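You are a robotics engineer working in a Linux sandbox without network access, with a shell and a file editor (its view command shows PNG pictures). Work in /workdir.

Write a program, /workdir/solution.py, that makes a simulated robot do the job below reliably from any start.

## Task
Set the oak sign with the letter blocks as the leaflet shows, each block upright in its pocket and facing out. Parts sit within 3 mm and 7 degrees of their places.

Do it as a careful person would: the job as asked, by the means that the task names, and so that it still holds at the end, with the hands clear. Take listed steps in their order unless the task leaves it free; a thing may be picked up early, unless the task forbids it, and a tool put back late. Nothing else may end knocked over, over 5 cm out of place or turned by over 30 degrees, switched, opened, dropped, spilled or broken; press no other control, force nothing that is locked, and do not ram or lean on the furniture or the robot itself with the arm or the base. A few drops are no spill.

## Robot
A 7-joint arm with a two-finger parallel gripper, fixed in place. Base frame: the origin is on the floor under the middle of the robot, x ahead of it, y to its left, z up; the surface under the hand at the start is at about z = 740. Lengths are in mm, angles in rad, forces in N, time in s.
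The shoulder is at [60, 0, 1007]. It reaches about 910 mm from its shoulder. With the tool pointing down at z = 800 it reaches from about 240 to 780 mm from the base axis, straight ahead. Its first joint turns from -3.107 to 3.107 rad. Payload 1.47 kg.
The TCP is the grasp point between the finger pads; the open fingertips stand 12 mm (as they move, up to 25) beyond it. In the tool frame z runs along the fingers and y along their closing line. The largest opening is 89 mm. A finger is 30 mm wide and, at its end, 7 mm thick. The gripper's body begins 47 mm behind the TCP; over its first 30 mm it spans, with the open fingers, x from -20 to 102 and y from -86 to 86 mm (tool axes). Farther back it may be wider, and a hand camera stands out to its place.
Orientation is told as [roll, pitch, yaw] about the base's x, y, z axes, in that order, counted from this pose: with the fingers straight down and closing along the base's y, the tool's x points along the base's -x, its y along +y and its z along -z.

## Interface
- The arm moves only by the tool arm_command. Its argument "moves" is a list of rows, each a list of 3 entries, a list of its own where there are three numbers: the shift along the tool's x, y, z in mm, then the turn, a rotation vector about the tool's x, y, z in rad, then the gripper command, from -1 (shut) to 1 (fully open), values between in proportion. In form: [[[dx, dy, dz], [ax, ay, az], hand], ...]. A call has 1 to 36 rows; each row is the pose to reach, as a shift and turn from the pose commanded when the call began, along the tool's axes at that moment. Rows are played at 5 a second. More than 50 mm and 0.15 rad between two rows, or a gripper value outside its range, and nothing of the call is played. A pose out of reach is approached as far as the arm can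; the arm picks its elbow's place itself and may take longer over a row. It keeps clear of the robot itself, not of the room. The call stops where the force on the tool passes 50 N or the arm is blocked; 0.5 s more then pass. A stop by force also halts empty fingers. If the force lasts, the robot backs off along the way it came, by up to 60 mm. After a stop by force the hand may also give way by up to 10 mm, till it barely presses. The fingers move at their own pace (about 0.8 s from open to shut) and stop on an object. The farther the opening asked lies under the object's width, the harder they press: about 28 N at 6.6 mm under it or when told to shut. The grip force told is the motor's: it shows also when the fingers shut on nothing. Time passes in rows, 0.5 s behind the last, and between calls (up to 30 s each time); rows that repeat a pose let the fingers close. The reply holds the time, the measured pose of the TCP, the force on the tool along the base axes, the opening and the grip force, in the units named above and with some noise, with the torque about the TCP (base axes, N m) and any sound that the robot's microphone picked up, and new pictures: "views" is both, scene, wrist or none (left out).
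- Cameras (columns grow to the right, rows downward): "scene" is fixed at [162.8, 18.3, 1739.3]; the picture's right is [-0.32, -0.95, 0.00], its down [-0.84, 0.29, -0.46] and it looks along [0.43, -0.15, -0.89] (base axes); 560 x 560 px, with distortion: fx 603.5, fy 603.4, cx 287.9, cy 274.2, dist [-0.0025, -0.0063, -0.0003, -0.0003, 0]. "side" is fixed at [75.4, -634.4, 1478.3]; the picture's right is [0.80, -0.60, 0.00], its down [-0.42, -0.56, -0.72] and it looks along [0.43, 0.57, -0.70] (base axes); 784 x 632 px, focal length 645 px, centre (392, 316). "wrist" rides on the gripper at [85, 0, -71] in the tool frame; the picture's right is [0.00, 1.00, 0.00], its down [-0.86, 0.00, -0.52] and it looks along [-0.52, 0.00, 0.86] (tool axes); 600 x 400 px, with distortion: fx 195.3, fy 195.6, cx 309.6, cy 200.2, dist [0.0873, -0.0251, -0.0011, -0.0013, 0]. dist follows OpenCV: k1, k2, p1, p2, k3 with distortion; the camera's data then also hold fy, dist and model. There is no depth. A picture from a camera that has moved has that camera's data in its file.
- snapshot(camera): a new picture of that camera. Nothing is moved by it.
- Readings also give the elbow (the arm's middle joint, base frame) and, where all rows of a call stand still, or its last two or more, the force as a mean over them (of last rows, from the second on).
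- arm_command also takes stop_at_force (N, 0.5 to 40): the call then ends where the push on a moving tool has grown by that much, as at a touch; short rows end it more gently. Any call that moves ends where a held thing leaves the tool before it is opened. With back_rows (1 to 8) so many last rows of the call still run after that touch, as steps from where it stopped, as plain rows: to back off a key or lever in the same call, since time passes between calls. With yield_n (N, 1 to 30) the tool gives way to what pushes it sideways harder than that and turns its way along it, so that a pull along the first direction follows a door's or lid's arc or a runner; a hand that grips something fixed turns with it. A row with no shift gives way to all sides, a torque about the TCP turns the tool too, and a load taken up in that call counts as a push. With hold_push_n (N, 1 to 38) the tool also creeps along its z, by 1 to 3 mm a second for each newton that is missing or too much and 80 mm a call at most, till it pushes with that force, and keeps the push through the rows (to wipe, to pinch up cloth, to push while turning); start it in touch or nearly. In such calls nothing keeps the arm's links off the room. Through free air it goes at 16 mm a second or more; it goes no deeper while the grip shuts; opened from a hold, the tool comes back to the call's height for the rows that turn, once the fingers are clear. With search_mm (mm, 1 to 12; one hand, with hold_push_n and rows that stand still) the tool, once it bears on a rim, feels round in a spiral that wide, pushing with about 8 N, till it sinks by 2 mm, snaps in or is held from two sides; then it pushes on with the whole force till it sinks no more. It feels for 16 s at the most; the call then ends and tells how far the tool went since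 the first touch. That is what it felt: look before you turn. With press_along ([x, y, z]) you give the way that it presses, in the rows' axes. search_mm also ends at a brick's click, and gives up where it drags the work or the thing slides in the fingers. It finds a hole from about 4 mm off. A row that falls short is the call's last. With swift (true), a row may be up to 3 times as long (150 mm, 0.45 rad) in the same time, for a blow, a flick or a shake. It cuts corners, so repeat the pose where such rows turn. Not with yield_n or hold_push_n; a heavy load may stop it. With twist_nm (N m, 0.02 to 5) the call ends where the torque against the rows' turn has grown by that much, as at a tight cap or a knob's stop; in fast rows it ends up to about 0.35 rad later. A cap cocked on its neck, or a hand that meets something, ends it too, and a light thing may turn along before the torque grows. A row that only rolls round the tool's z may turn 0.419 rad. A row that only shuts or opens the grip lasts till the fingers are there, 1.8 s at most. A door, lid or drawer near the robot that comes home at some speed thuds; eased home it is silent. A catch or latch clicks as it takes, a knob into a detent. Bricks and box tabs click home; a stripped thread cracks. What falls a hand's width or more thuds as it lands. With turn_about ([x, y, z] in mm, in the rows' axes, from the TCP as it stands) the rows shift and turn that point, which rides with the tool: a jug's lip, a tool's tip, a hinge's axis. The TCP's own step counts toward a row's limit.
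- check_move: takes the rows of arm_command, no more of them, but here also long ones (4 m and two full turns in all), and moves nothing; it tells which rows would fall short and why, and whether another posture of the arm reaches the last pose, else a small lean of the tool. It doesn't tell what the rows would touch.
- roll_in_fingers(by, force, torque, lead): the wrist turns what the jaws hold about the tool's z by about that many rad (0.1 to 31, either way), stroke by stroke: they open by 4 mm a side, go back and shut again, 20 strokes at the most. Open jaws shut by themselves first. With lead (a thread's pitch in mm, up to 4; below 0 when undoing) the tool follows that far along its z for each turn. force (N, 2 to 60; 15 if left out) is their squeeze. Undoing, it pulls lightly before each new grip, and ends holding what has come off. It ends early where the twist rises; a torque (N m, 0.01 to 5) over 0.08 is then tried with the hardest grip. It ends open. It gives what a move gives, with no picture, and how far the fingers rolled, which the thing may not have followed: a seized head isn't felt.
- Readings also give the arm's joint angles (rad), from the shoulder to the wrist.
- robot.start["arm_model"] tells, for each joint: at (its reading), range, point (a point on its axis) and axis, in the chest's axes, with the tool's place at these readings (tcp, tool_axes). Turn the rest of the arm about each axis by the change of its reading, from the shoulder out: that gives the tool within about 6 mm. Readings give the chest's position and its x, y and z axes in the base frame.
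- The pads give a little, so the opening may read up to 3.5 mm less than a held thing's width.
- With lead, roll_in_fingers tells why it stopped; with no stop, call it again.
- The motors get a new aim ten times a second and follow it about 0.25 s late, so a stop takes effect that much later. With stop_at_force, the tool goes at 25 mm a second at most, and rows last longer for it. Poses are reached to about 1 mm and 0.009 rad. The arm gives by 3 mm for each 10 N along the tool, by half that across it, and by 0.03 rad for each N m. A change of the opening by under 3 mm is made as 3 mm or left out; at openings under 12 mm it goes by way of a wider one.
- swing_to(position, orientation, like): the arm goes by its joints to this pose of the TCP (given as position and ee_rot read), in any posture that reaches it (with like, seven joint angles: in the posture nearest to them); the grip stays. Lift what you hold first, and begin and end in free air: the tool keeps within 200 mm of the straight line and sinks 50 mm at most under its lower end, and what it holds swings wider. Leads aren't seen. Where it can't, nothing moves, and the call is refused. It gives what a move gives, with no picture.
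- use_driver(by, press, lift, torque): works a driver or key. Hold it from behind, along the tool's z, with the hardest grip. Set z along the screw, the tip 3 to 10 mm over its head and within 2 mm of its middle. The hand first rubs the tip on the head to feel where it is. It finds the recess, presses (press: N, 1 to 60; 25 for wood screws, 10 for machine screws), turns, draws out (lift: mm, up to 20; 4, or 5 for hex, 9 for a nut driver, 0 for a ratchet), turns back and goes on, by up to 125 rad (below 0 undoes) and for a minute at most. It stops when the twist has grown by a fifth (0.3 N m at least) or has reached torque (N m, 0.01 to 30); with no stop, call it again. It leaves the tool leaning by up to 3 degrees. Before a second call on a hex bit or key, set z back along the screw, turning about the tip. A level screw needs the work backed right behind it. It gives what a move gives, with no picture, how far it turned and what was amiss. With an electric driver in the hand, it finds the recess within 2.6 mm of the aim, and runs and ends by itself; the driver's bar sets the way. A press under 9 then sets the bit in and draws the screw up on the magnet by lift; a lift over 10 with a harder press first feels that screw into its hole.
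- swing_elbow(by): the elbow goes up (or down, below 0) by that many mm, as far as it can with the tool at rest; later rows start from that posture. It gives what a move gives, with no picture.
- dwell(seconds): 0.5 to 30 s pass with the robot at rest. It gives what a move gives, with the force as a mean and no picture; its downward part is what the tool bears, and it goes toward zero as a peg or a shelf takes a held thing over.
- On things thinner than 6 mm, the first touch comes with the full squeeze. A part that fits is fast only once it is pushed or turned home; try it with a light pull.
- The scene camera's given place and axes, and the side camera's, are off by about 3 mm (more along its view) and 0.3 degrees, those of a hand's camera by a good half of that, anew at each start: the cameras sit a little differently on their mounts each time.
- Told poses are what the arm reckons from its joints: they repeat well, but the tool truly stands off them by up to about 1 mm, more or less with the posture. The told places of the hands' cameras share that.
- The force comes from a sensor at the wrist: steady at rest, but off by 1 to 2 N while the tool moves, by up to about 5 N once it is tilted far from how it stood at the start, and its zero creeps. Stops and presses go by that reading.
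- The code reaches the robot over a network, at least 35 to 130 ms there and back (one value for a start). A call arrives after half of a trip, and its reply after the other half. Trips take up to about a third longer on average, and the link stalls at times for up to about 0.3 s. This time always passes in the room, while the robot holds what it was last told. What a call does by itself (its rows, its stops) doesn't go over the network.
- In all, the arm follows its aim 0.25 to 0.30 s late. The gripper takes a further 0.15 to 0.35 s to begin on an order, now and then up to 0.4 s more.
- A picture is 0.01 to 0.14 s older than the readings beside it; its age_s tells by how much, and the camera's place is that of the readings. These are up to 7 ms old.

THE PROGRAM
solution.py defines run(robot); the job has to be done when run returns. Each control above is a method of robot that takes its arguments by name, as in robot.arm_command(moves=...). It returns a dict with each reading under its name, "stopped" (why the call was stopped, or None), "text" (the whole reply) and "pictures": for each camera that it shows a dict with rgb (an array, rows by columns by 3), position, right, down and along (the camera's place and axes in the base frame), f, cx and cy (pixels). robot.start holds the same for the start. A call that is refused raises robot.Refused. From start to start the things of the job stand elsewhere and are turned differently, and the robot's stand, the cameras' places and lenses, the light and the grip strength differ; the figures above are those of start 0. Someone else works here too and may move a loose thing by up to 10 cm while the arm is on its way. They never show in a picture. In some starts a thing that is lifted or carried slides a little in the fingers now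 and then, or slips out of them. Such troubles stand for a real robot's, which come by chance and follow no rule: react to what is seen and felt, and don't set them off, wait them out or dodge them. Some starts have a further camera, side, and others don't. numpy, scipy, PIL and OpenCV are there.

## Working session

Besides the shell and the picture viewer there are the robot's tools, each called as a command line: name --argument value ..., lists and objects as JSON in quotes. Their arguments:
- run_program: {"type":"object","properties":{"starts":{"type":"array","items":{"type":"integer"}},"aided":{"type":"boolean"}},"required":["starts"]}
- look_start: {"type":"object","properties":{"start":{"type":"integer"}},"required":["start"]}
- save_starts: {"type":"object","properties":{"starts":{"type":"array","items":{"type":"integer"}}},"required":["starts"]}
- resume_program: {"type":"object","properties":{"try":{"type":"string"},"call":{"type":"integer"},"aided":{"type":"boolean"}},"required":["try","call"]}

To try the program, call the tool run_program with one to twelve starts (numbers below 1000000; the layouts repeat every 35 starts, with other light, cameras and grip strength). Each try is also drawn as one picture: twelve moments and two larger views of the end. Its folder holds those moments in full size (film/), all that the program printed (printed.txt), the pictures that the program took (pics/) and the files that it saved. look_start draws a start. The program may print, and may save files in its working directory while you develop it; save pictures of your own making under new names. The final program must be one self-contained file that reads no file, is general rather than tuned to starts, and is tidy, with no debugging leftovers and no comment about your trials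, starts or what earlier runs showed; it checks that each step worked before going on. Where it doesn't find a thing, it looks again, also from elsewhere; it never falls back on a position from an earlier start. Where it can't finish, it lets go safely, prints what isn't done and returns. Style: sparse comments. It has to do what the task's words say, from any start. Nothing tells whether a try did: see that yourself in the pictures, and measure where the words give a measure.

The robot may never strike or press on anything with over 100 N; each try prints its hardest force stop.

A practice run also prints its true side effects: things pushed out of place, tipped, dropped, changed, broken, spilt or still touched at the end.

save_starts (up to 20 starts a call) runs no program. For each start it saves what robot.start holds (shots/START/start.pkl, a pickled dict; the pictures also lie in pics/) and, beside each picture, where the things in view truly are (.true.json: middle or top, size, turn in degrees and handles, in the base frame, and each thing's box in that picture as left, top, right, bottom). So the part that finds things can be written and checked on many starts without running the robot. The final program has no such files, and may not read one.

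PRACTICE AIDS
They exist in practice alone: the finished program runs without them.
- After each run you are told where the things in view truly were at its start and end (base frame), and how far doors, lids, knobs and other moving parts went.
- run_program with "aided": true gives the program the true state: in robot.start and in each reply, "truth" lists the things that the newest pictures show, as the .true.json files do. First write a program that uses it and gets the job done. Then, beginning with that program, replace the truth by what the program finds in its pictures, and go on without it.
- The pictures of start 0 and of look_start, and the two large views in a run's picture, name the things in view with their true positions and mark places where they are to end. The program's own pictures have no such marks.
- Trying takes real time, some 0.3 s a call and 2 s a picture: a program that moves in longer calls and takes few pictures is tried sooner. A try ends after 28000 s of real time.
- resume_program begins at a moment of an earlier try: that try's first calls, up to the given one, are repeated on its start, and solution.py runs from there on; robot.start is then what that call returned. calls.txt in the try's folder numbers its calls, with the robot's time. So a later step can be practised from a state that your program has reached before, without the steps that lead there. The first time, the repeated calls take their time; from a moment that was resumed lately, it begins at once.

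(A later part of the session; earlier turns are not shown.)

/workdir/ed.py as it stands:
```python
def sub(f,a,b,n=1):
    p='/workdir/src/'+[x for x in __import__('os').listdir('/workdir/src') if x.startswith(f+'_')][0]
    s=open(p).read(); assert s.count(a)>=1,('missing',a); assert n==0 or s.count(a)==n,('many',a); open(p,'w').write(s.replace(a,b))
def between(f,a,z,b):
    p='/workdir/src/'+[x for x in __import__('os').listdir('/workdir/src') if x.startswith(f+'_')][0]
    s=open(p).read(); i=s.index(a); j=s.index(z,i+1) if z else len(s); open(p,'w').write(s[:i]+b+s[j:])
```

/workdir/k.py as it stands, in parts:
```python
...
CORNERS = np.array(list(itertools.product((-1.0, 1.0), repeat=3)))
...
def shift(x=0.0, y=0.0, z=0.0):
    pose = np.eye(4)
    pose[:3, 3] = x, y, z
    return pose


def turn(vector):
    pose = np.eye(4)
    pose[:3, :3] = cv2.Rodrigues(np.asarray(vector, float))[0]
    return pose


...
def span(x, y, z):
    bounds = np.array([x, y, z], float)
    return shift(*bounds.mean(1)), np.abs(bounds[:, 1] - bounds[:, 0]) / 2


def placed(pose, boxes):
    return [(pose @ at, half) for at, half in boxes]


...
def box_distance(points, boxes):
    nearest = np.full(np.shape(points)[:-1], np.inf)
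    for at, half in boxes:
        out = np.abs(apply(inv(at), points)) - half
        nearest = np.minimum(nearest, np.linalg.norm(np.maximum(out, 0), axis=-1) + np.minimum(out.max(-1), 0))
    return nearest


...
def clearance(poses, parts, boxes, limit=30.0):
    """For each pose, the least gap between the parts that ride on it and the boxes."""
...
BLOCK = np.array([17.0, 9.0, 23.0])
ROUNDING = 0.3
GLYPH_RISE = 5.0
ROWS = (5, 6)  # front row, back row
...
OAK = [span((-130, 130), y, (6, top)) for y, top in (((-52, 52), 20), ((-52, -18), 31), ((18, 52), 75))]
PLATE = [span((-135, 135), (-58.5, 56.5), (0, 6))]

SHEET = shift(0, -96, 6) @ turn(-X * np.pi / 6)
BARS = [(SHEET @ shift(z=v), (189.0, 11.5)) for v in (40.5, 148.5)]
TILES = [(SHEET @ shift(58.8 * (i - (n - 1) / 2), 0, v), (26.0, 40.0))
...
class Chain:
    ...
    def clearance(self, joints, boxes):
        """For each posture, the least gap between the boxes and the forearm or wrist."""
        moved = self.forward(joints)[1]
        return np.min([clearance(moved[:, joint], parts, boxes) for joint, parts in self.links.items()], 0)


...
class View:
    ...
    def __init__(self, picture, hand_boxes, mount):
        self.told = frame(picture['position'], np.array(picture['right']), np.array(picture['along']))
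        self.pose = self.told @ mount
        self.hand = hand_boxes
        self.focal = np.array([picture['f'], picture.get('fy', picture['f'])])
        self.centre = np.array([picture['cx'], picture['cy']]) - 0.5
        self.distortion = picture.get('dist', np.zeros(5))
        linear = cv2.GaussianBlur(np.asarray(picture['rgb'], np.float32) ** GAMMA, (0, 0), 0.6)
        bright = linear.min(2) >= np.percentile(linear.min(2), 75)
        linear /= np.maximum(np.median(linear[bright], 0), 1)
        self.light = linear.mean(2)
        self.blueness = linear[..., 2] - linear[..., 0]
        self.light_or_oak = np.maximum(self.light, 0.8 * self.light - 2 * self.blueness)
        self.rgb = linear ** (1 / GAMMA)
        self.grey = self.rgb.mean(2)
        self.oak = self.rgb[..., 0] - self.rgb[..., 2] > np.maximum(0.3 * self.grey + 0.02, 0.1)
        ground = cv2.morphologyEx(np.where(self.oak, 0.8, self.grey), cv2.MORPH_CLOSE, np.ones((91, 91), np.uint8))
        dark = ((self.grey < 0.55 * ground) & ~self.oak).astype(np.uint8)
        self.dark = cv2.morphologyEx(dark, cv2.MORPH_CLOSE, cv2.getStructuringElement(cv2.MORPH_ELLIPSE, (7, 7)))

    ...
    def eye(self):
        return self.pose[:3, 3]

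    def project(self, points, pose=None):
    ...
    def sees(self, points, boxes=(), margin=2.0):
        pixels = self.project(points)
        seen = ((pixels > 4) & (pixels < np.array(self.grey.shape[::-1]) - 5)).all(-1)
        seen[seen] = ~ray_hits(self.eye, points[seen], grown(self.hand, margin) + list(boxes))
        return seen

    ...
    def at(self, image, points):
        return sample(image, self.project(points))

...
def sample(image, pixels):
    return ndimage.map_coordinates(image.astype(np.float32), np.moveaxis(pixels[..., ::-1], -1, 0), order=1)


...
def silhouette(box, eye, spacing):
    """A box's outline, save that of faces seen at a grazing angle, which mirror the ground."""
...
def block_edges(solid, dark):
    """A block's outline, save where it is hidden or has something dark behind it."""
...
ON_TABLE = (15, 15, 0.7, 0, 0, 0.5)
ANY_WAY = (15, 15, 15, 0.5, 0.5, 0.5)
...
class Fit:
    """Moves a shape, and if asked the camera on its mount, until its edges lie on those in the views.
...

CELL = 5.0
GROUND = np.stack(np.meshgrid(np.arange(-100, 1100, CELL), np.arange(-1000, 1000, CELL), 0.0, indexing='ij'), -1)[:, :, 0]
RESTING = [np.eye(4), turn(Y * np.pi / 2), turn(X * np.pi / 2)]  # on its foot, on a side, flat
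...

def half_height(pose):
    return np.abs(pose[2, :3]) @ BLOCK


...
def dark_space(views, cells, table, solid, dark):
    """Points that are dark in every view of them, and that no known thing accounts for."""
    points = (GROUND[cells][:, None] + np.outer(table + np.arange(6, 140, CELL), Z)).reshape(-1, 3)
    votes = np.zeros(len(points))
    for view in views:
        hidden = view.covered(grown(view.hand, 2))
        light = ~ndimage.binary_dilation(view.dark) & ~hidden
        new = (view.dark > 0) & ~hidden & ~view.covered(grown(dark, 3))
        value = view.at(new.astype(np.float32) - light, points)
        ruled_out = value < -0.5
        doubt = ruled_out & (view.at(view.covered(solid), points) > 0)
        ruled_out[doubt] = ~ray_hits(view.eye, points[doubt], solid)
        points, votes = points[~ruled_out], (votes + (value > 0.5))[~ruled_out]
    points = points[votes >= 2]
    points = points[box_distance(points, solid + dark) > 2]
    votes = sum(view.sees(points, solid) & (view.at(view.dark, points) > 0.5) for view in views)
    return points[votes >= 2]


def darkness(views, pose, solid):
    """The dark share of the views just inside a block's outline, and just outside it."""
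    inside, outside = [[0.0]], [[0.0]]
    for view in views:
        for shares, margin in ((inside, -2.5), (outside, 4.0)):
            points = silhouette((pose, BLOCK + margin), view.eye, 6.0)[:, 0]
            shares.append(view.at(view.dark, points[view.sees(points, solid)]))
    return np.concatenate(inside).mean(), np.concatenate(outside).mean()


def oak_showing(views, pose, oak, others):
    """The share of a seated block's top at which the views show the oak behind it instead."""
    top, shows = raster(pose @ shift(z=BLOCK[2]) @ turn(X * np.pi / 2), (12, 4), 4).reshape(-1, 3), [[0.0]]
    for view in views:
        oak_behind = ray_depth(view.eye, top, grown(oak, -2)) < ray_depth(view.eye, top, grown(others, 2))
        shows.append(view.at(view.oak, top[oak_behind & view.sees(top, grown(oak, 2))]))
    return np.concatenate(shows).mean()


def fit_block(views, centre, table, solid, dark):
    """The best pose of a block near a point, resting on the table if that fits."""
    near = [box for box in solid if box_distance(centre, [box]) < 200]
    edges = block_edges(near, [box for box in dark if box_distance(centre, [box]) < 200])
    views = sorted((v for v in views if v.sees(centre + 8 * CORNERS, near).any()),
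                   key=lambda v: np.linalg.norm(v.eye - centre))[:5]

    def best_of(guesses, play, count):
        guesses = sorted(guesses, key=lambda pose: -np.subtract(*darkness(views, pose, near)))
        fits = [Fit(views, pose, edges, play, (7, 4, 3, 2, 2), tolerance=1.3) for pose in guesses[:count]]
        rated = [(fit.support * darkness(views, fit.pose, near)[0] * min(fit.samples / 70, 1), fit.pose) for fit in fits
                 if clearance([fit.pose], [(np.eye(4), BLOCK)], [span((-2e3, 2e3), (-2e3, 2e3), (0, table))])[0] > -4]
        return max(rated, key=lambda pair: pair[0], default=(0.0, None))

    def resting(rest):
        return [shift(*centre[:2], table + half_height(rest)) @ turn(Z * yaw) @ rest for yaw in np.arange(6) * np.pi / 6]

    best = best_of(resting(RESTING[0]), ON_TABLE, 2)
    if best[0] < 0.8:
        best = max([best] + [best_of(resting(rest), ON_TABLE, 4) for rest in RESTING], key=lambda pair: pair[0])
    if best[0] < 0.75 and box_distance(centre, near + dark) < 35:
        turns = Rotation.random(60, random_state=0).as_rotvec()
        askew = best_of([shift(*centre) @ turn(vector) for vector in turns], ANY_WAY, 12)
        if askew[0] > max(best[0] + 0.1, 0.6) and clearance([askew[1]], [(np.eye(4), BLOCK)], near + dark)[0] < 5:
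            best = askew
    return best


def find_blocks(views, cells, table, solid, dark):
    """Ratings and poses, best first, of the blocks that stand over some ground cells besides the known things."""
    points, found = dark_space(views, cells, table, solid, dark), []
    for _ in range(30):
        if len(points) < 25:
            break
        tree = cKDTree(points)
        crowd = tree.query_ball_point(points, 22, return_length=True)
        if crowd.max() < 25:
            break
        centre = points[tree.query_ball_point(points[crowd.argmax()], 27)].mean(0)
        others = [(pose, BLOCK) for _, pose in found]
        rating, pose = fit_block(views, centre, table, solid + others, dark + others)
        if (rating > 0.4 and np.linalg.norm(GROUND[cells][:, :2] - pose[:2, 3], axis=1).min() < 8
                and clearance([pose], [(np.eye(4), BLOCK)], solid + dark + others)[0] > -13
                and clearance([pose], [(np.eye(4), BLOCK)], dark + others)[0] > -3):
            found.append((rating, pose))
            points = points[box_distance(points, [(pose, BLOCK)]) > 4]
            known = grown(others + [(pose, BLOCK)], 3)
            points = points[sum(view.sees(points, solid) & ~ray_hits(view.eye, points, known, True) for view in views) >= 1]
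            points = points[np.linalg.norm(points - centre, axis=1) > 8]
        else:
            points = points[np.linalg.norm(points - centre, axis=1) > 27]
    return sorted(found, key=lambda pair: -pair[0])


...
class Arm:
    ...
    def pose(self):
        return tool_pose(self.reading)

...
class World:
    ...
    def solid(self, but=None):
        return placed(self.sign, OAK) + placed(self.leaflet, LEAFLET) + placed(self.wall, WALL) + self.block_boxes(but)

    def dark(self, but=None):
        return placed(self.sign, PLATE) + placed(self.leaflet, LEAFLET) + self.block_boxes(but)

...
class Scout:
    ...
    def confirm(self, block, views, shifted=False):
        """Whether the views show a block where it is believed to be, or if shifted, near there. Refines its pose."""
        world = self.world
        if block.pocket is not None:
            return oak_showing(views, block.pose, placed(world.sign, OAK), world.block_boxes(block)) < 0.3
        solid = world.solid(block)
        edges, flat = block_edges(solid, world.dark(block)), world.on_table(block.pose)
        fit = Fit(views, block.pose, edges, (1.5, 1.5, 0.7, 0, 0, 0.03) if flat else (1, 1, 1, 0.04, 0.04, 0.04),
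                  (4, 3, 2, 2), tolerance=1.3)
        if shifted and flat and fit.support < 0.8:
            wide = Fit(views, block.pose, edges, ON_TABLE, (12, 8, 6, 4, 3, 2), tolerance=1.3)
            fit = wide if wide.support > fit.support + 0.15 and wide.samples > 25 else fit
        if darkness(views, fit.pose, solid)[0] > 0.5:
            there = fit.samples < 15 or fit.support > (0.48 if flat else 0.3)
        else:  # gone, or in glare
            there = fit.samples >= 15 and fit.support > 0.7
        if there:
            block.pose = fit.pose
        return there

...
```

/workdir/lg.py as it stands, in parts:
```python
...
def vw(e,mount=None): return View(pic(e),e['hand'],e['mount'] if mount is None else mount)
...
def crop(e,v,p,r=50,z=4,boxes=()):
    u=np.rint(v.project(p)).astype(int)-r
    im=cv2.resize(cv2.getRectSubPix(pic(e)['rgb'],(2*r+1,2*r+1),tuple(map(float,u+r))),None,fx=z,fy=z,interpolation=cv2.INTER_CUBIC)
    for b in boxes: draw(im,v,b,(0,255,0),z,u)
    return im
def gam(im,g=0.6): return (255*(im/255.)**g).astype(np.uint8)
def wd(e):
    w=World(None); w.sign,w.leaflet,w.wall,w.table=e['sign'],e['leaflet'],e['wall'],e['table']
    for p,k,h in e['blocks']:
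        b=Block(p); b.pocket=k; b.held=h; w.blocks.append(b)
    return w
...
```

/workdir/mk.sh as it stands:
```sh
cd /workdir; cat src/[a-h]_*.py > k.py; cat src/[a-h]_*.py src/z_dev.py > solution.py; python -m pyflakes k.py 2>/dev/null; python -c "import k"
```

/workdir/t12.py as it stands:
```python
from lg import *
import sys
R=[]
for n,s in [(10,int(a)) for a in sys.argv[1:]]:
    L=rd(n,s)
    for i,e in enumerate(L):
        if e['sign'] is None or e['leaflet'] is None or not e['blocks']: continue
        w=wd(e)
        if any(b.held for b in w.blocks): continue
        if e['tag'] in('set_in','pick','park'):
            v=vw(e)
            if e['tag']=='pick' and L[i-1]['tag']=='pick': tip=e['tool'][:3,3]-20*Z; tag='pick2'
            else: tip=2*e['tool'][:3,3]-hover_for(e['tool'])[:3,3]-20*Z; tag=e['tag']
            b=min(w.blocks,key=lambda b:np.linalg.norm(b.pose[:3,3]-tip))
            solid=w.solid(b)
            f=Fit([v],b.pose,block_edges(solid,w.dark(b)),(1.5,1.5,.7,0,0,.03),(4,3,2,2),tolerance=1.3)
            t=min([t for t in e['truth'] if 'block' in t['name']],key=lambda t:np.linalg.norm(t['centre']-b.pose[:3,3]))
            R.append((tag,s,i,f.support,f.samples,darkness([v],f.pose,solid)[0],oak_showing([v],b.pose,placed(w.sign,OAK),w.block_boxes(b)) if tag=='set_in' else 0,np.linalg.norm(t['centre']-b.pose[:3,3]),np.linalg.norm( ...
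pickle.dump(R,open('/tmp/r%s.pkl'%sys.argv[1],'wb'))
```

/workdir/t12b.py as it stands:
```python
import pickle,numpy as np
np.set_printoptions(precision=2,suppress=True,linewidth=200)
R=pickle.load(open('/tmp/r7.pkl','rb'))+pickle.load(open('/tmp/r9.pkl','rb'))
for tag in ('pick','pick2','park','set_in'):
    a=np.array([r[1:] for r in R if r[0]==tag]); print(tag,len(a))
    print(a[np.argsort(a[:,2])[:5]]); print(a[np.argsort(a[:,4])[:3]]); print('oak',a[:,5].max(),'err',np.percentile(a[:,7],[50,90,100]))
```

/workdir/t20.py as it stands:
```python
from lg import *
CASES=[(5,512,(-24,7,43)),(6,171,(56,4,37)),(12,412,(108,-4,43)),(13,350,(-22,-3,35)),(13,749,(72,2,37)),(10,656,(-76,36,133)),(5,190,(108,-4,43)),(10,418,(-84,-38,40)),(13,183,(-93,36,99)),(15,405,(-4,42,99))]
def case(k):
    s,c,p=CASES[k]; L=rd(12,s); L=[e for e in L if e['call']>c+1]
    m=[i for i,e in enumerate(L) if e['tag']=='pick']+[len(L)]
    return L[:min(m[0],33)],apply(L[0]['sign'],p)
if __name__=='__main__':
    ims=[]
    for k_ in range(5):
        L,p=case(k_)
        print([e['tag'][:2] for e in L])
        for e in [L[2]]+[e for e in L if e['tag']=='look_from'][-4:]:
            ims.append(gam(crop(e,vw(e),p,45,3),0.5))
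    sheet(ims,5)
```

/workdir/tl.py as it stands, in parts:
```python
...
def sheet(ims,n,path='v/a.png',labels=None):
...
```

View /workdir/v/a.png

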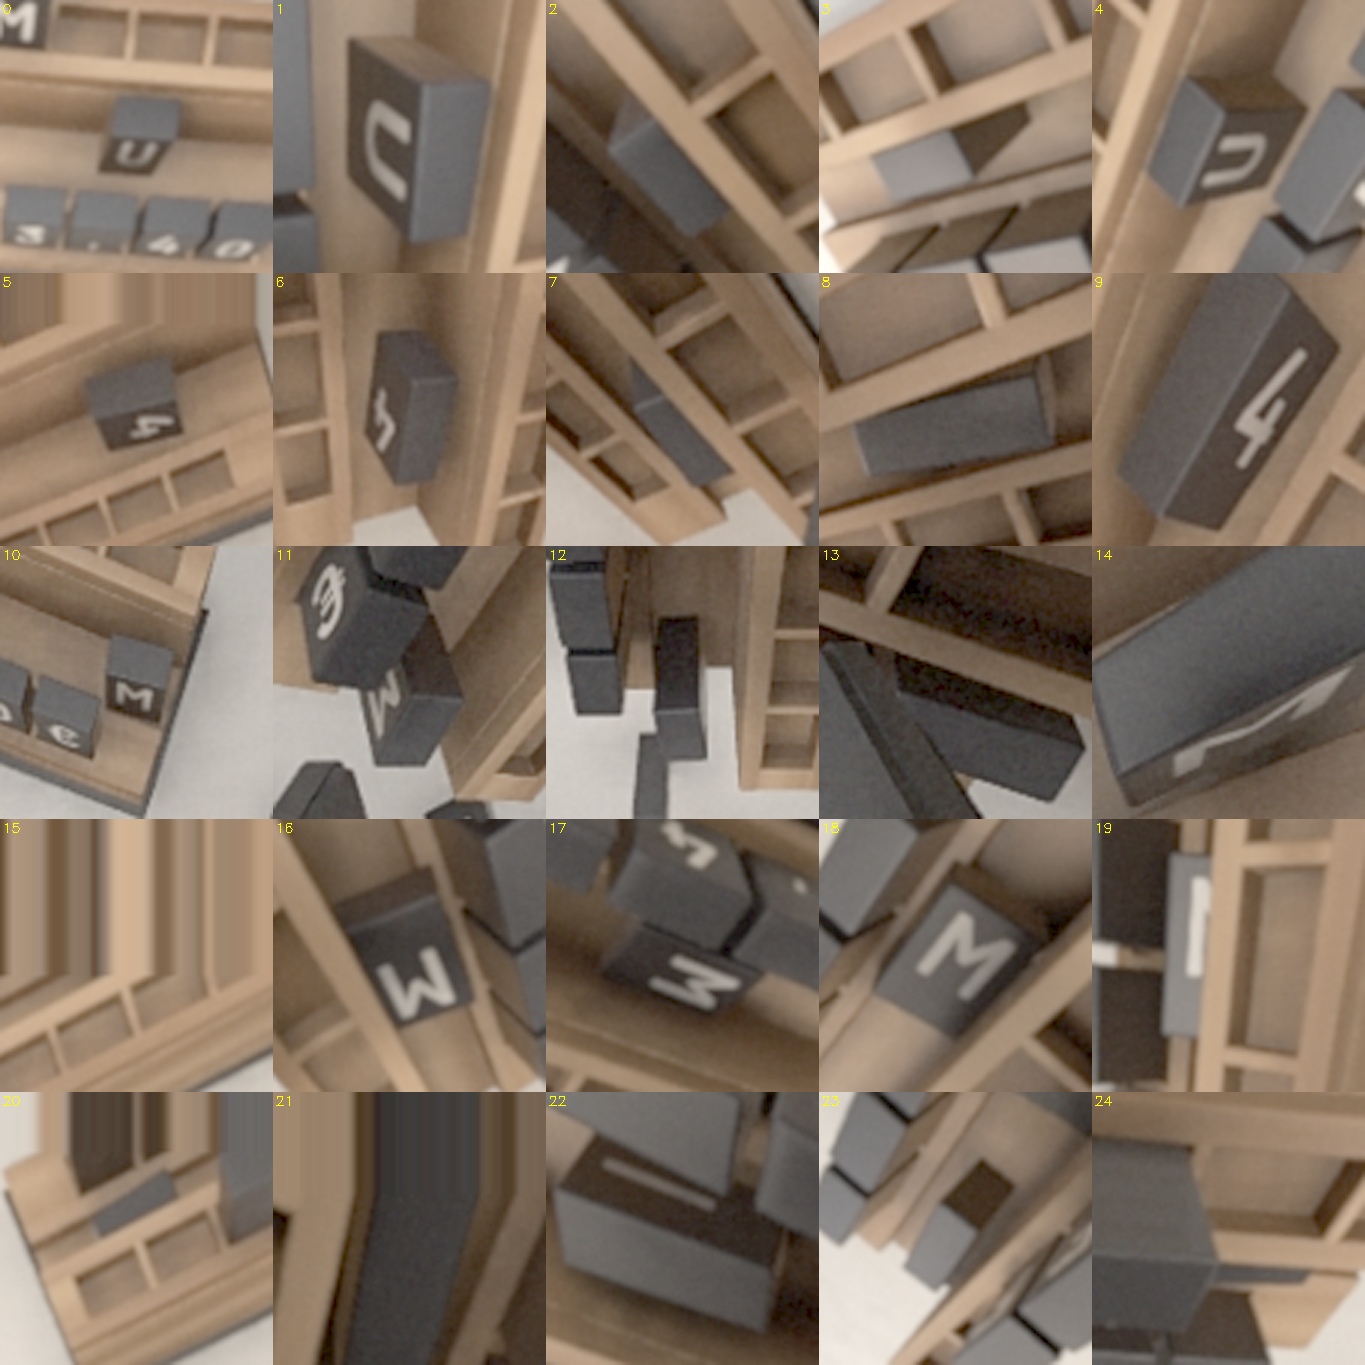

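```bash
cd /workdir && cat > t21.py <<'E'
from t20 import *
ims=[]
for k_ in range(6):
    L,p=case(k_); L=L[:11]; w=wd(L[-1]); views=[vw(e) for e in L]
    w.blocks=[b for b in w.blocks if np.linalg.norm(b.pose[:3,3]-p)>10]
    cells=box_distance(GROUND+745*Z,placed(w.sign,PLATE))<40
    pts=dark_space(views,cells,w.table,w.solid(),w.dark())
    near=np.linalg.norm(pts-p,axis=1)<30
    r,q=fit_block(views,p,w.table,w.solid(),w.dark())
    print(k_,len(pts),near.sum(),r,None if q is None else q[:3,3]-p)
    if k_<4:
      for e,v in list(zip(L,views))[-4:]:
        im=gam(crop(e,v,p,45,2),0.6); u=np.rint(v.project(p))
        m=cv2.resize(255*cv2.getRectSubPix(np.dstack([v.oak.astype(np.uint8),0*v.dark,v.dark]),(91,91),tuple(u)),None,fx=2,fy=2)
        ims+=[im,m]
sheet(ims,8)
E
python t21.py
```

```text
0 1 0 0.645933014354067 [-0.88 -0.39  0.31]
1 7 0 0.7041014961135381 [-0.32  0.58  0.31]
2 311 196 0.7744889630646001 [-1.68  0.15  1.06]
3 0 0 0.2498983551676457 [  3.35 -12.16 -12.29]
4 0 0 0.40139480821387064 [  2.53   2.91 -20.82]
5 124 106 0.10476190476190476 [   0.16   -3.84 -116.67]
```

View /workdir/v/a.png

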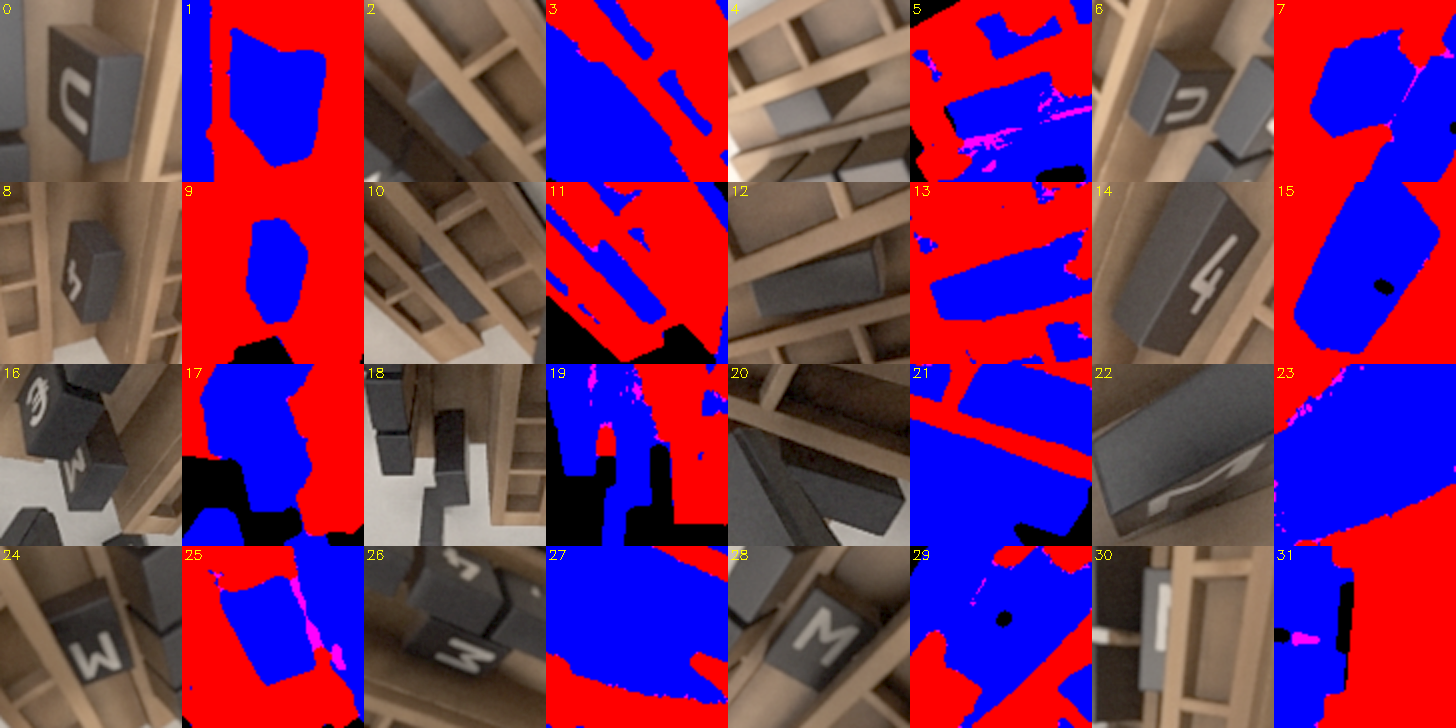

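```bash
cd /workdir && python - <<'E'
from ed import *
sub('b',"PLATE = [span((-135, 135), (-58.5, 56.5), (0, 6))]\n","""PLATE = [span((-135, 135), (-58.5, 56.5), (0, 6))]
LEDGE = [span((-135, 135), y, (0, 6)) for y in ((-58.5, -52), (52, 56.5))] \\
    + [span(x, (-52, 52), (0, 6)) for x in ((-135, -130), (130, 135))]
""")
sub('g',"return placed(self.sign, PLATE) + placed(self.leaflet","return placed(self.sign, LEDGE) + placed(self.leaflet")
sub('d',"np.maximum(self.light, 0.8 * self.light - 2 * self.blueness)","np.maximum(self.light, -0.5 * self.light - 8 * self.blueness)")
between('e','def fit_block','def find_blocks','''def contrast(views, pose, solid):
    """How much darker the views are just inside a block's outline than just outside it."""
    rises = [np.zeros(20)]
    for view in views:
        points, _, out = silhouette((pose, BLOCK), view.eye, 6.0).transpose(1, 0, 2)
        seen = view.sees(points, solid)
        inside, outside = (view.at(view.light_or_oak, (points + margin * out)[seen]) + 0.05 for margin in (-3, 3))
        rises.append(np.clip(np.log(outside / inside), -1, 1))
    return np.concatenate(rises).mean()


def fit_block(views, centre, table, solid, dark):
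    """The rating and pose of the best fit of a block near a point: on the table, or else resting on other things."""
    solid, dark = ([box for box in boxes if box_distance(centre, [box]) < 200] for boxes in (solid, dark))
    views = sorted((v for v in views if v.sees(centre + 8 * CORNERS, solid).sum() > 1),
                   key=lambda v: np.linalg.norm(v.eye - centre))[:6]
    things, floor = solid + dark, span((-2e3, 2e3), (-2e3, 2e3), (0, table))

    def best_of(guesses, play, count):
        guesses = sorted(guesses, key=lambda pose: -contrast(views, pose, solid))[:count]
        fits = [Fit(views, pose, block_edges(solid, dark), play, (7, 4, 3, 2, 2), tolerance=1.3) for pose in guesses]
        return max([Find(fit.support * darkness(views, fit.pose, solid) * min(fit.samples / 70, 1), fit.pose)
                    for fit in fits if clearance([fit.pose], BODY, [floor])[0] > -4] + [Find(0.0, None)], key=rating_of)

    def resting(rest):
        return [shift(*centre[:2], table + half_height(rest)) @ turn(Z * yaw) @ rest for yaw in np.arange(6) * np.pi / 6]

    best = best_of(resting(RESTING[0]), ON_TABLE, 2)
    if best.rating < 0.8:
        best = max([best] + [best_of(resting(rest), ON_TABLE, 4) for rest in RESTING], key=rating_of)
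    if best.rating < 0.75 and box_distance(centre, things) < 35:
        random = np.random.default_rng(0)
        poses = np.array([turn(Z * random.uniform(0, np.pi)) @ turn(X * roll * random.uniform(0, np.pi)) @ rest
                          for rest in RESTING + [turn(Z * np.pi / 2)] for roll in (0, 1, 1) for _ in range(300)])
        poses[:, :3, 3] = centre + random.normal(0, 5, (len(poses), 3))
        touching = poses[np.abs(clearance(poses, BODY, things)) < 4]
        askew = best_of(random.permutation(touching)[:400], ANY_WAY, 25)
        if askew.rating > max(best.rating + 0.1, 0.5) and clearance([askew.pose], BODY, things)[0] < 5:
            best = askew
    return best


''')
between('e','def darkness','def oak_showing','''def darkness(views, pose, solid):
    """The dark share of the views just inside a block's outline."""
    shares = [[0.0]]
    for view in views:
        points = silhouette((pose, BLOCK - 2.5), view.eye, 6.0)[:, 0]
        shares.append(view.at(view.dark, points[view.sees(points, solid)]))
    return np.concatenate(shares).mean()


''')
sub('e','''def half_height''','''def rating_of(find):
    return find.rating


def half_height''')
sub('e',"CELL = 5.0\n","Find = namedtuple('Find', 'rating pose')\n\nCELL = 5.0\n")
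sub('e','''        if (rating > 0.4 and np.linalg.norm(GROUND[cells][:, :2] - pose[:2, 3], axis=1).min() < 8
                and clearance([pose], [(np.eye(4), BLOCK)], solid + dark + others)[0] > -13
                and clearance([pose], [(np.eye(4), BLOCK)], dark + others)[0] > -3):
            found.append((rating, pose))
''','''        if (rating > 0.5 and np.linalg.norm(GROUND[cells][:, :2] - pose[:2, 3], axis=1).min() < 8
                and clearance([pose], BODY, dark + others)[0] > -3):
            found.append(Find(rating, pose))
''')
sub('e',"return sorted(found, key=lambda pair: -pair[0])","return sorted(found, key=rating_of, reverse=True)")
sub('e',"np.arange(6, 140, CELL)","np.arange(6, 160, CELL)")
sub('b',"ROUNDING = 0.3\n","BODY = [(np.eye(4), BLOCK)]\nROUNDING = 0.3\n")
sub('h',"darkness(views, fit.pose, solid)[0]","darkness(views, fit.pose, solid)")
sub('d',"return ndimage.map_coordinates(image.astype(np.float32), ","return ndimage.map_coordinates(np.asarray(image, np.float32), ")
E
sh mk.sh; sed -i 's/darkness(\[v\],f.pose,solid)\[0\]/darkness([v],f.pose,solid)/' t12.py; cat > t21.py <<'E'
from t20 import *
import sys,time
ims=[]; out={}
for k_ in map(int,sys.argv[1:]):
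    LL,p=case(k_)
    for m in (7,11):
        L=LL[:m]; 
        if L[-1]['tag']=='pick' or len(L)<m: continue
        w=wd(L[-1]); views=[vw(e) for e in L]; t0=time.time()
        w.blocks=[b for b in w.blocks if np.linalg.norm(b.pose[:3,3]-p)>10]
        cells=box_distance(GROUND+745*Z,placed(w.sign,PLATE))<40
        f=find_blocks(views,cells,w.table,w.solid(),w.dark())
        print(k_,m,[(round(float(r),2),(q[:3,3]-p).round().tolist(),q[2,:3].round(2).tolist()) for r,q in f],'%.0fs'%(time.time()-t0),flush=True)
    e=L[-1]; ims.append(gam(crop(e,views[-1],p,60,3,[(q,BLOCK) for r,q in f])))
    if f: pickle.dump((e,min([q for r,q in f],key=lambda q:np.linalg.norm(q[:3,3]-p))),open('/tmp/case%d.pkl'%k_,'wb'))
sheet(ims,5,'v/t%s.png'%sys.argv[1])
E
export OMP_NUM_THREADS=1; python t21.py 0 1 2 3 4 >/tmp/a.txt 2>&1 & python t21.py 5 6 7 8 9; wait; cat /tmp/a.txt;  python t12.py 7 1 8 11 14 & python t12.py 9 4 20 28 34; wait; python t12b.py | grep -A1 -E "^(pick|park|set|oak)"
```

```text
5 7 [(0.81, [-2.0, 2.0, -0.0], [0.0, 0.13, 0.99])] 10s
5 11 [(0.83, [-1.0, 0.0, -0.0], [0.0, 0.01, 1.0])] 10s
6 7 [(0.8, [-1.0, -0.0, 1.0], [-0.0, -0.04, 1.0])] 6s
7 7 [(0.86, [0.0, -1.0, -1.0], [0.1, 0.99, -0.07])] 7s
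7 11 [(0.85, [-0.0, 0.0, 0.0], [-0.03, 1.0, 0.0])] 6s
8 7 [(0.81, [2.0, 5.0, -1.0], [-0.01, 0.03, 1.0])] 5s
9 7 [(0.88, [0.0, 1.0, -1.0], [-0.01, 0.01, -1.0])] 8s
0 7 [(0.82, [-0.0, -1.0, 0.0], [-0.01, -0.02, -1.0])] 6s
0 11 [(0.88, [-1.0, -0.0, 0.0], [-0.01, -0.01, -1.0])] 9s
1 7 [(0.84, [0.0, 1.0, -1.0], [1.0, 0.05, -0.02])] 5s
1 11 [(0.86, [-0.0, 1.0, 0.0], [-1.0, 0.02, 0.0])] 6s
2 7 [(0.85, [-1.0, -1.0, 1.0], [0.01, -0.04, -1.0])] 7s
2 11 [(0.85, [-2.0, -0.0, 1.0], [0.03, 0.06, 1.0])] 9s
3 7 [(0.71, [-3.0, -1.0, -1.0], [-0.34, 0.94, -0.06])] 7s
3 11 [(0.68, [-2.0, -1.0, -1.0], [0.34, 0.94, 0.02])] 10s
4 7 [(0.81, [-3.0, -4.0, -2.0], [0.85, -0.52, -0.09]), (0.68, [38.0, -86.0, -4.0], [-0.26, 0.97, 0.03])] 15s
4 11 [(0.7, [39.0, -86.0, -4.0], [0.36, 0.93, 0.02]), (0.67, [-1.0, -1.0, -0.0], [-1.0, 0.01, 0.02])] 18s
pick 111
[[ 11.    78.     0.65  20.     0.92   0.     0.7    1.34]
--
oak 0.0 err [0.9  1.49 1.87]
pick2 104
[[ 28.   113.     0.61  44.     0.94   0.     1.46   1.75]
--
oak 0.0 err [0.94 1.54 2.14]
park 24
[[ 8.   86.    0.74 42.    0.92  0.    0.11  0.41]
--
oak 0.0 err [1.   1.52 1.65]
set_in 67
[[  8.   133.     0.5   20.     0.92   0.     0.41   0.34]
--
oak 0.0 err [0.88 1.54 2.22]
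```

```bash
cd /workdir && wc -l src/*.py && cat src/a_geom.py src/b_model.py src/c_kin.py
```

```text
  142 src/a_geom.py
   57 src/b_model.py
   77 src/c_kin.py
  216 src/d_see.py
  246 src/e_find.py
   62 src/f_arm.py
  284 src/g_plan.py
  376 src/h_job.py
  133 src/z_dev.py
 1593 total
"""Sets letter blocks into the pockets of a two-tier oak sign, as a leaflet shows them.

Poses are 4x4 matrices in mm. A box is a pair of a pose and half sizes. Sign, leaflet and
blocks have x along the reading direction, z up, and their front towards -y.
"""
import itertools
from collections import namedtuple

import cv2
import numpy as np
from scipy import ndimage
from scipy.spatial import cKDTree
from scipy.spatial.transform import Rotation

X, Y, Z = np.eye(3)
TOOL_DOWN = np.diag([-1.0, 1.0, -1.0])
CORNERS = np.array(list(itertools.product((-1.0, 1.0), repeat=3)))


# ---------------------------------------------------------------- geometry

def shift(x=0.0, y=0.0, z=0.0):
    pose = np.eye(4)
    pose[:3, 3] = x, y, z
    return pose


def turn(vector):
    pose = np.eye(4)
    pose[:3, :3] = cv2.Rodrigues(np.asarray(vector, float))[0]
    return pose


def frame(origin, x, z):
    """The pose with this z axis whose x axis is nearest to x."""
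    z = unit(z)
    y = unit(np.cross(z, x))
    pose = shift(*origin)
    pose[:3, :3] = np.column_stack([np.cross(y, z), y, z])
    return pose


def unit(v):
    return v / np.maximum(np.linalg.norm(v, axis=-1, keepdims=True), 1e-9)


def heading(pose):
    return np.arctan2(pose[1, 0], pose[0, 0])


def inv(pose):
    return np.linalg.inv(pose)


def apply(pose, points):
    return np.asarray(points) @ pose[:3, :3].T + pose[:3, 3]


def nudge(step):
    return shift(*step[:3]) @ turn(step[3:])


def step_between(a, b):
    """Shift and rotation vector from pose a to pose b, in a's axes."""
    d = inv(a) @ b
    return np.r_[d[:3, 3], Rotation.from_matrix(d[:3, :3]).as_rotvec()]


def apart(a, b):
    step = step_between(a, b)
    return np.linalg.norm(step[:3]), np.linalg.norm(step[3:])


def line(a, b, mm, rad=0.11):
    distance, angle = apart(a, b)
    n = int(max(distance / mm, angle / rad)) + 1
    step = step_between(a, b)
    return [a @ nudge(step * (i + 1) / n) for i in range(n)]


def span(x, y, z):
    bounds = np.array([x, y, z], float)
    return shift(*bounds.mean(1)), np.abs(bounds[:, 1] - bounds[:, 0]) / 2


def placed(pose, boxes):
    return [(pose @ at, half) for at, half in boxes]


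def grown(boxes, by):
    return [(at, half + by) for at, half in boxes]


def box_distance(points, boxes):
    nearest = np.full(np.shape(points)[:-1], np.inf)
    for at, half in boxes:
        out = np.abs(apply(inv(at), points)) - half
        nearest = np.minimum(nearest, np.linalg.norm(np.maximum(out, 0), axis=-1) + np.minimum(out.max(-1), 0))
    return nearest


def ray_depth(eye, points, boxes):
    """Where the ray from the eye through each point first meets a box: 1 at the point, inf if nowhere."""
    if not boxes:
        return np.full(len(points), np.inf)
    at, half = map(np.array, zip(*boxes))
    start = (eye - at[:, None, :3, 3]) @ at[:, :3, :3]
    ray = (points - eye) @ at[:, :3, :3] + 1e-9
    a, b = (-half[:, None] - start) / ray, (half[:, None] - start) / ray
    enter, leave = np.minimum(a, b).max(-1), np.maximum(a, b).min(-1)
    return np.where((enter < leave) & (leave > 0), enter, np.inf).min(0)


def ray_hits(eye, points, boxes, beyond=False):
    """Whether a box lies between the eye and each point (or anywhere on that ray)."""
    return ray_depth(eye, points, boxes) < (np.inf if beyond else 1)


def clearance(poses, parts, boxes, limit=30.0):
    """For each pose, the least gap between the parts that ride on it and the boxes."""
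    poses = np.asarray(poses)
    gaps = np.full(len(poses), limit)
    if not len(poses) or not boxes:
        return gaps
    box_at, box_half = map(np.array, zip(*boxes))
    to_box = inv(box_at)
    for at, half in parts:
        part = poses @ at
        centre = np.einsum('bij,nj->nbi', to_box[:, :3], part[:, :, 3])
        n, b = np.nonzero((np.abs(centre) - box_half).max(-1) < limit + np.linalg.norm(half))
        if not len(n):
            continue
        own = (to_box[b, :3, :3] @ part[n, :3, :3]).transpose(0, 2, 1)
        other = np.broadcast_to(np.eye(3), own.shape)
        axes = np.concatenate([own, other, np.cross(own[:, :, None], other[:, None]).reshape(-1, 9, 3)], 1)
        axes = unit(axes + 1e-7)
        gap = (np.abs(axes @ centre[n, b][..., None]) - np.abs(axes) @ box_half[b][..., None])[..., 0]
        gap -= np.abs(axes @ own.transpose(0, 2, 1)) @ half
        np.minimum.at(gaps, n, gap.max(1))
    return gaps


# ---------------------------------------------------------------- shapes

TABLE_Z = 740.0
BLOCK = np.array([17.0, 9.0, 23.0])
BODY = [(np.eye(4), BLOCK)]
ROUNDING = 0.3
GLYPH_RISE = 5.0
ROWS = (5, 6)  # front row, back row

POCKET_HALF = (17.6, 9.7)
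POCKET_DEPTH = 11.0
POCKETS = [shift(39.0 * (i - (n - 1) / 2), y, z)
           for n, y, z in zip(ROWS, (-35.0, 35.0), (31.0, 75.0)) for i in range(n)]
OAK = [span((-130, 130), y, (6, top)) for y, top in (((-52, 52), 20), ((-52, -18), 31), ((18, 52), 75))]
PLATE = [span((-135, 135), (-58.5, 56.5), (0, 6))]
LEDGE = [span((-135, 135), y, (0, 6)) for y in ((-58.5, -52), (52, 56.5))] \
    + [span(x, (-52, 52), (0, 6)) for x in ((-135, -130), (130, 135))]

SHEET = shift(0, -96, 6) @ turn(-X * np.pi / 6)
BARS = [(SHEET @ shift(z=v), (189.0, 11.5)) for v in (40.5, 148.5)]
TILES = [(SHEET @ shift(58.8 * (i - (n - 1) / 2), 0, v), (26.0, 40.0))
         for n, v in zip(ROWS, (90.0, 199.0)) for i in range(n)]
LEAFLET = placed(SHEET, [span((-212, 212), (-2, 60), (-8, 302)), span((-212, 212), (0, 120), (-8, 230))]) \
    + [span((-212, 212), (0, 100), (0, 110))]
WALL = [span((-1500, 1500), (0, 400), (0, 900))]

FULL_OPENING = 89.0
CAMERA_IN_TOOL = frame([85, 0, -71], Y, np.array([-0.518, 0, 0.856]))
HAND_BACK = [span((-39, 39), (-53, 53), (-190, -90)), span((-62, -30), (-18, 18), (-117, -75)),
             span((70, 112), (-17, 17), (-100, -58)), span((30, 90), (-8, 8), (-130, -85))]


def fingertip(opening):
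    """How far the fingertips stand beyond the TCP."""
    return np.sqrt(55 ** 2 - (opening / 2 - 9) ** 2) - 30


def hand_front(opening):
    """The fingers and the palm, which the wrist camera sees."""
    y, tip = opening / 2, fingertip(opening)
    finger = [span((-15, 15), (y, y + 7), (tip - 44, tip)),
              span((-15, 15), (y + 6, y + 14), (tip - 44, tip - 10)),
              span((-15, 15), (y + 2, y + 20), (tip - 72, tip - 39)),
              span((-12, 12), (y + 2, y + 32), (tip - 72, tip - 52)),
              span((-7, 7), (45, 56 + 0.345 * opening), (-88, -37 - 0.2 * max(opening - 26, 0)))]
    return finger + placed(turn(Z * np.pi), finger) + [span((-24, 24), (-52, 52), (-90, -46))]


def hand(opening):
    return hand_front(opening) + HAND_BACK


def seat(index):
    """Where a block sits in the sign."""
    return POCKETS[index] @ shift(z=BLOCK[2] - POCKET_DEPTH)


# ---------------------------------------------------------------- kinematics

class Chain:
    """The arm's kinematics, for many postures at once. Solutions keep the elbow up."""

    SOLVED = [0, 1, 3, 4, 5]
    LEAST_ELBOW_BEND = 0.66
    MOST_ELBOW_BEND = 2.85

    def __init__(self, start):
        model = start['arm_model']
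        axes = np.array(start['chest axes'], float)
        chest = frame(start['chest position'], axes[0], axes[2])
        self.at = np.array(model['at'])
        self.points = apply(chest, model['point'])
        self.axes = unit(np.array(model['axis']) @ chest[:3, :3].T)
        self.tool = tool_pose(start)
        self.shoulder = self.points[0]
        self.low, self.high = (np.array(model['range']) + [0.2, -0.2]).T
        self.low[3], self.high[3] = self.LEAST_ELBOW_BEND, self.MOST_ELBOW_BEND
        forearm = frame(self.points[5], self.axes[5], self.axes[4])
        wrist = frame(self.points[5], self.tool[:3, 3] - self.points[5], self.axes[6])
        self.links = {4: placed(forearm, [span((-100, 100), (-42, 42), (-170, 42)), span((-55, 55), (-50, 50), (-380, -170))]),
                      5: placed(wrist, [span((-42, 116), (-44, 44), (-42, 42)), span((20, 116), (-40, 40), (0, 70))])}

    def forward(self, joints):
        """The tool's poses, and how each link has moved since the start."""
        moved = [np.eye(4)]
        for point, axis, angle in zip(self.points, self.axes, (np.atleast_2d(joints) - self.at).T):
            k = np.cross(np.eye(3), axis)
            step = np.tile(np.eye(4), (len(angle), 1, 1))
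            step[:, :3, :3] += np.sin(angle)[:, None, None] * k + (1 - np.cos(angle))[:, None, None] * (k @ k)
            step[:, :3, 3] = point - step[:, :3, :3] @ point
            moved.append(moved[-1] @ step)
        return moved[-1] @ self.tool, np.stack(moved[1:], 1)

    def solve(self, poses):
        """Joint angles for the poses, and whether each pose is reached."""
        poses = np.asarray(poses).reshape(-1, 4, 4)
        goal, along = poses[:, :3, 3], poses[:, :3, 2]
        wrist = goal - 250 * along - self.shoulder
        joints = np.tile([0, 0.2, 0, 1.7, 0, 1.2, 0], (len(poses), 1))
        joints[:, 0] = np.arctan2(wrist[:, 1], wrist[:, 0])
        reached = np.zeros(len(poses), bool)
        todo = np.arange(len(poses))
        for _ in range(30):
            tool, moved = self.forward(joints[todo])
            axes = np.einsum('nkij,kj->nki', moved[..., :3, :3], self.axes)
            points = np.einsum('nkij,kj->nki', moved[..., :3, :3], self.points) + moved[..., :3, 3]
            tip, z = tool[:, None, :3, 3], tool[:, None, :3, 2]
            error = np.c_[goal[todo] - tip[:, 0], 300 * (along[todo] - z[:, 0])]
            done = np.linalg.norm(error, axis=1) < 0.3
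            reached[todo[done]] = True
            jac = np.concatenate([np.cross(axes, tip - points), 300 * np.cross(axes, z)], 2)[:, self.SOLVED]
            step = np.linalg.solve(jac @ jac.transpose(0, 2, 1) + 100 * np.eye(5), jac @ error[..., None])[..., 0]
            step /= np.maximum(1, np.abs(step).max(1, keepdims=True, initial=0) / 0.4)
            joints[np.ix_(todo, self.SOLVED)] += step
            joints = np.clip(joints, self.low, self.high)
            todo = todo[~done]
            if not len(todo):
                break
        rest = self.forward(joints)[0][:, :3, :3].transpose(0, 2, 1) @ poses[:, :3, :3]
        joints[:, 6] = np.arctan2(rest[:, 1, 0], rest[:, 0, 0])
        return joints, reached & (np.abs(joints[:, 4]) < 2.0)

    def clearance(self, joints, boxes):
        """For each posture, the least gap between the boxes and the forearm or wrist."""
        moved = self.forward(joints)[1]
        return np.min([clearance(moved[:, joint], parts, boxes) for joint, parts in self.links.items()], 0)


def tool_pose(reading):
    pose = shift(*reading['position'])
    pose[:3, :3] = Rotation.from_euler('xyz', reading['ee_rot']).as_matrix() @ TOOL_DOWN
    return pose
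```

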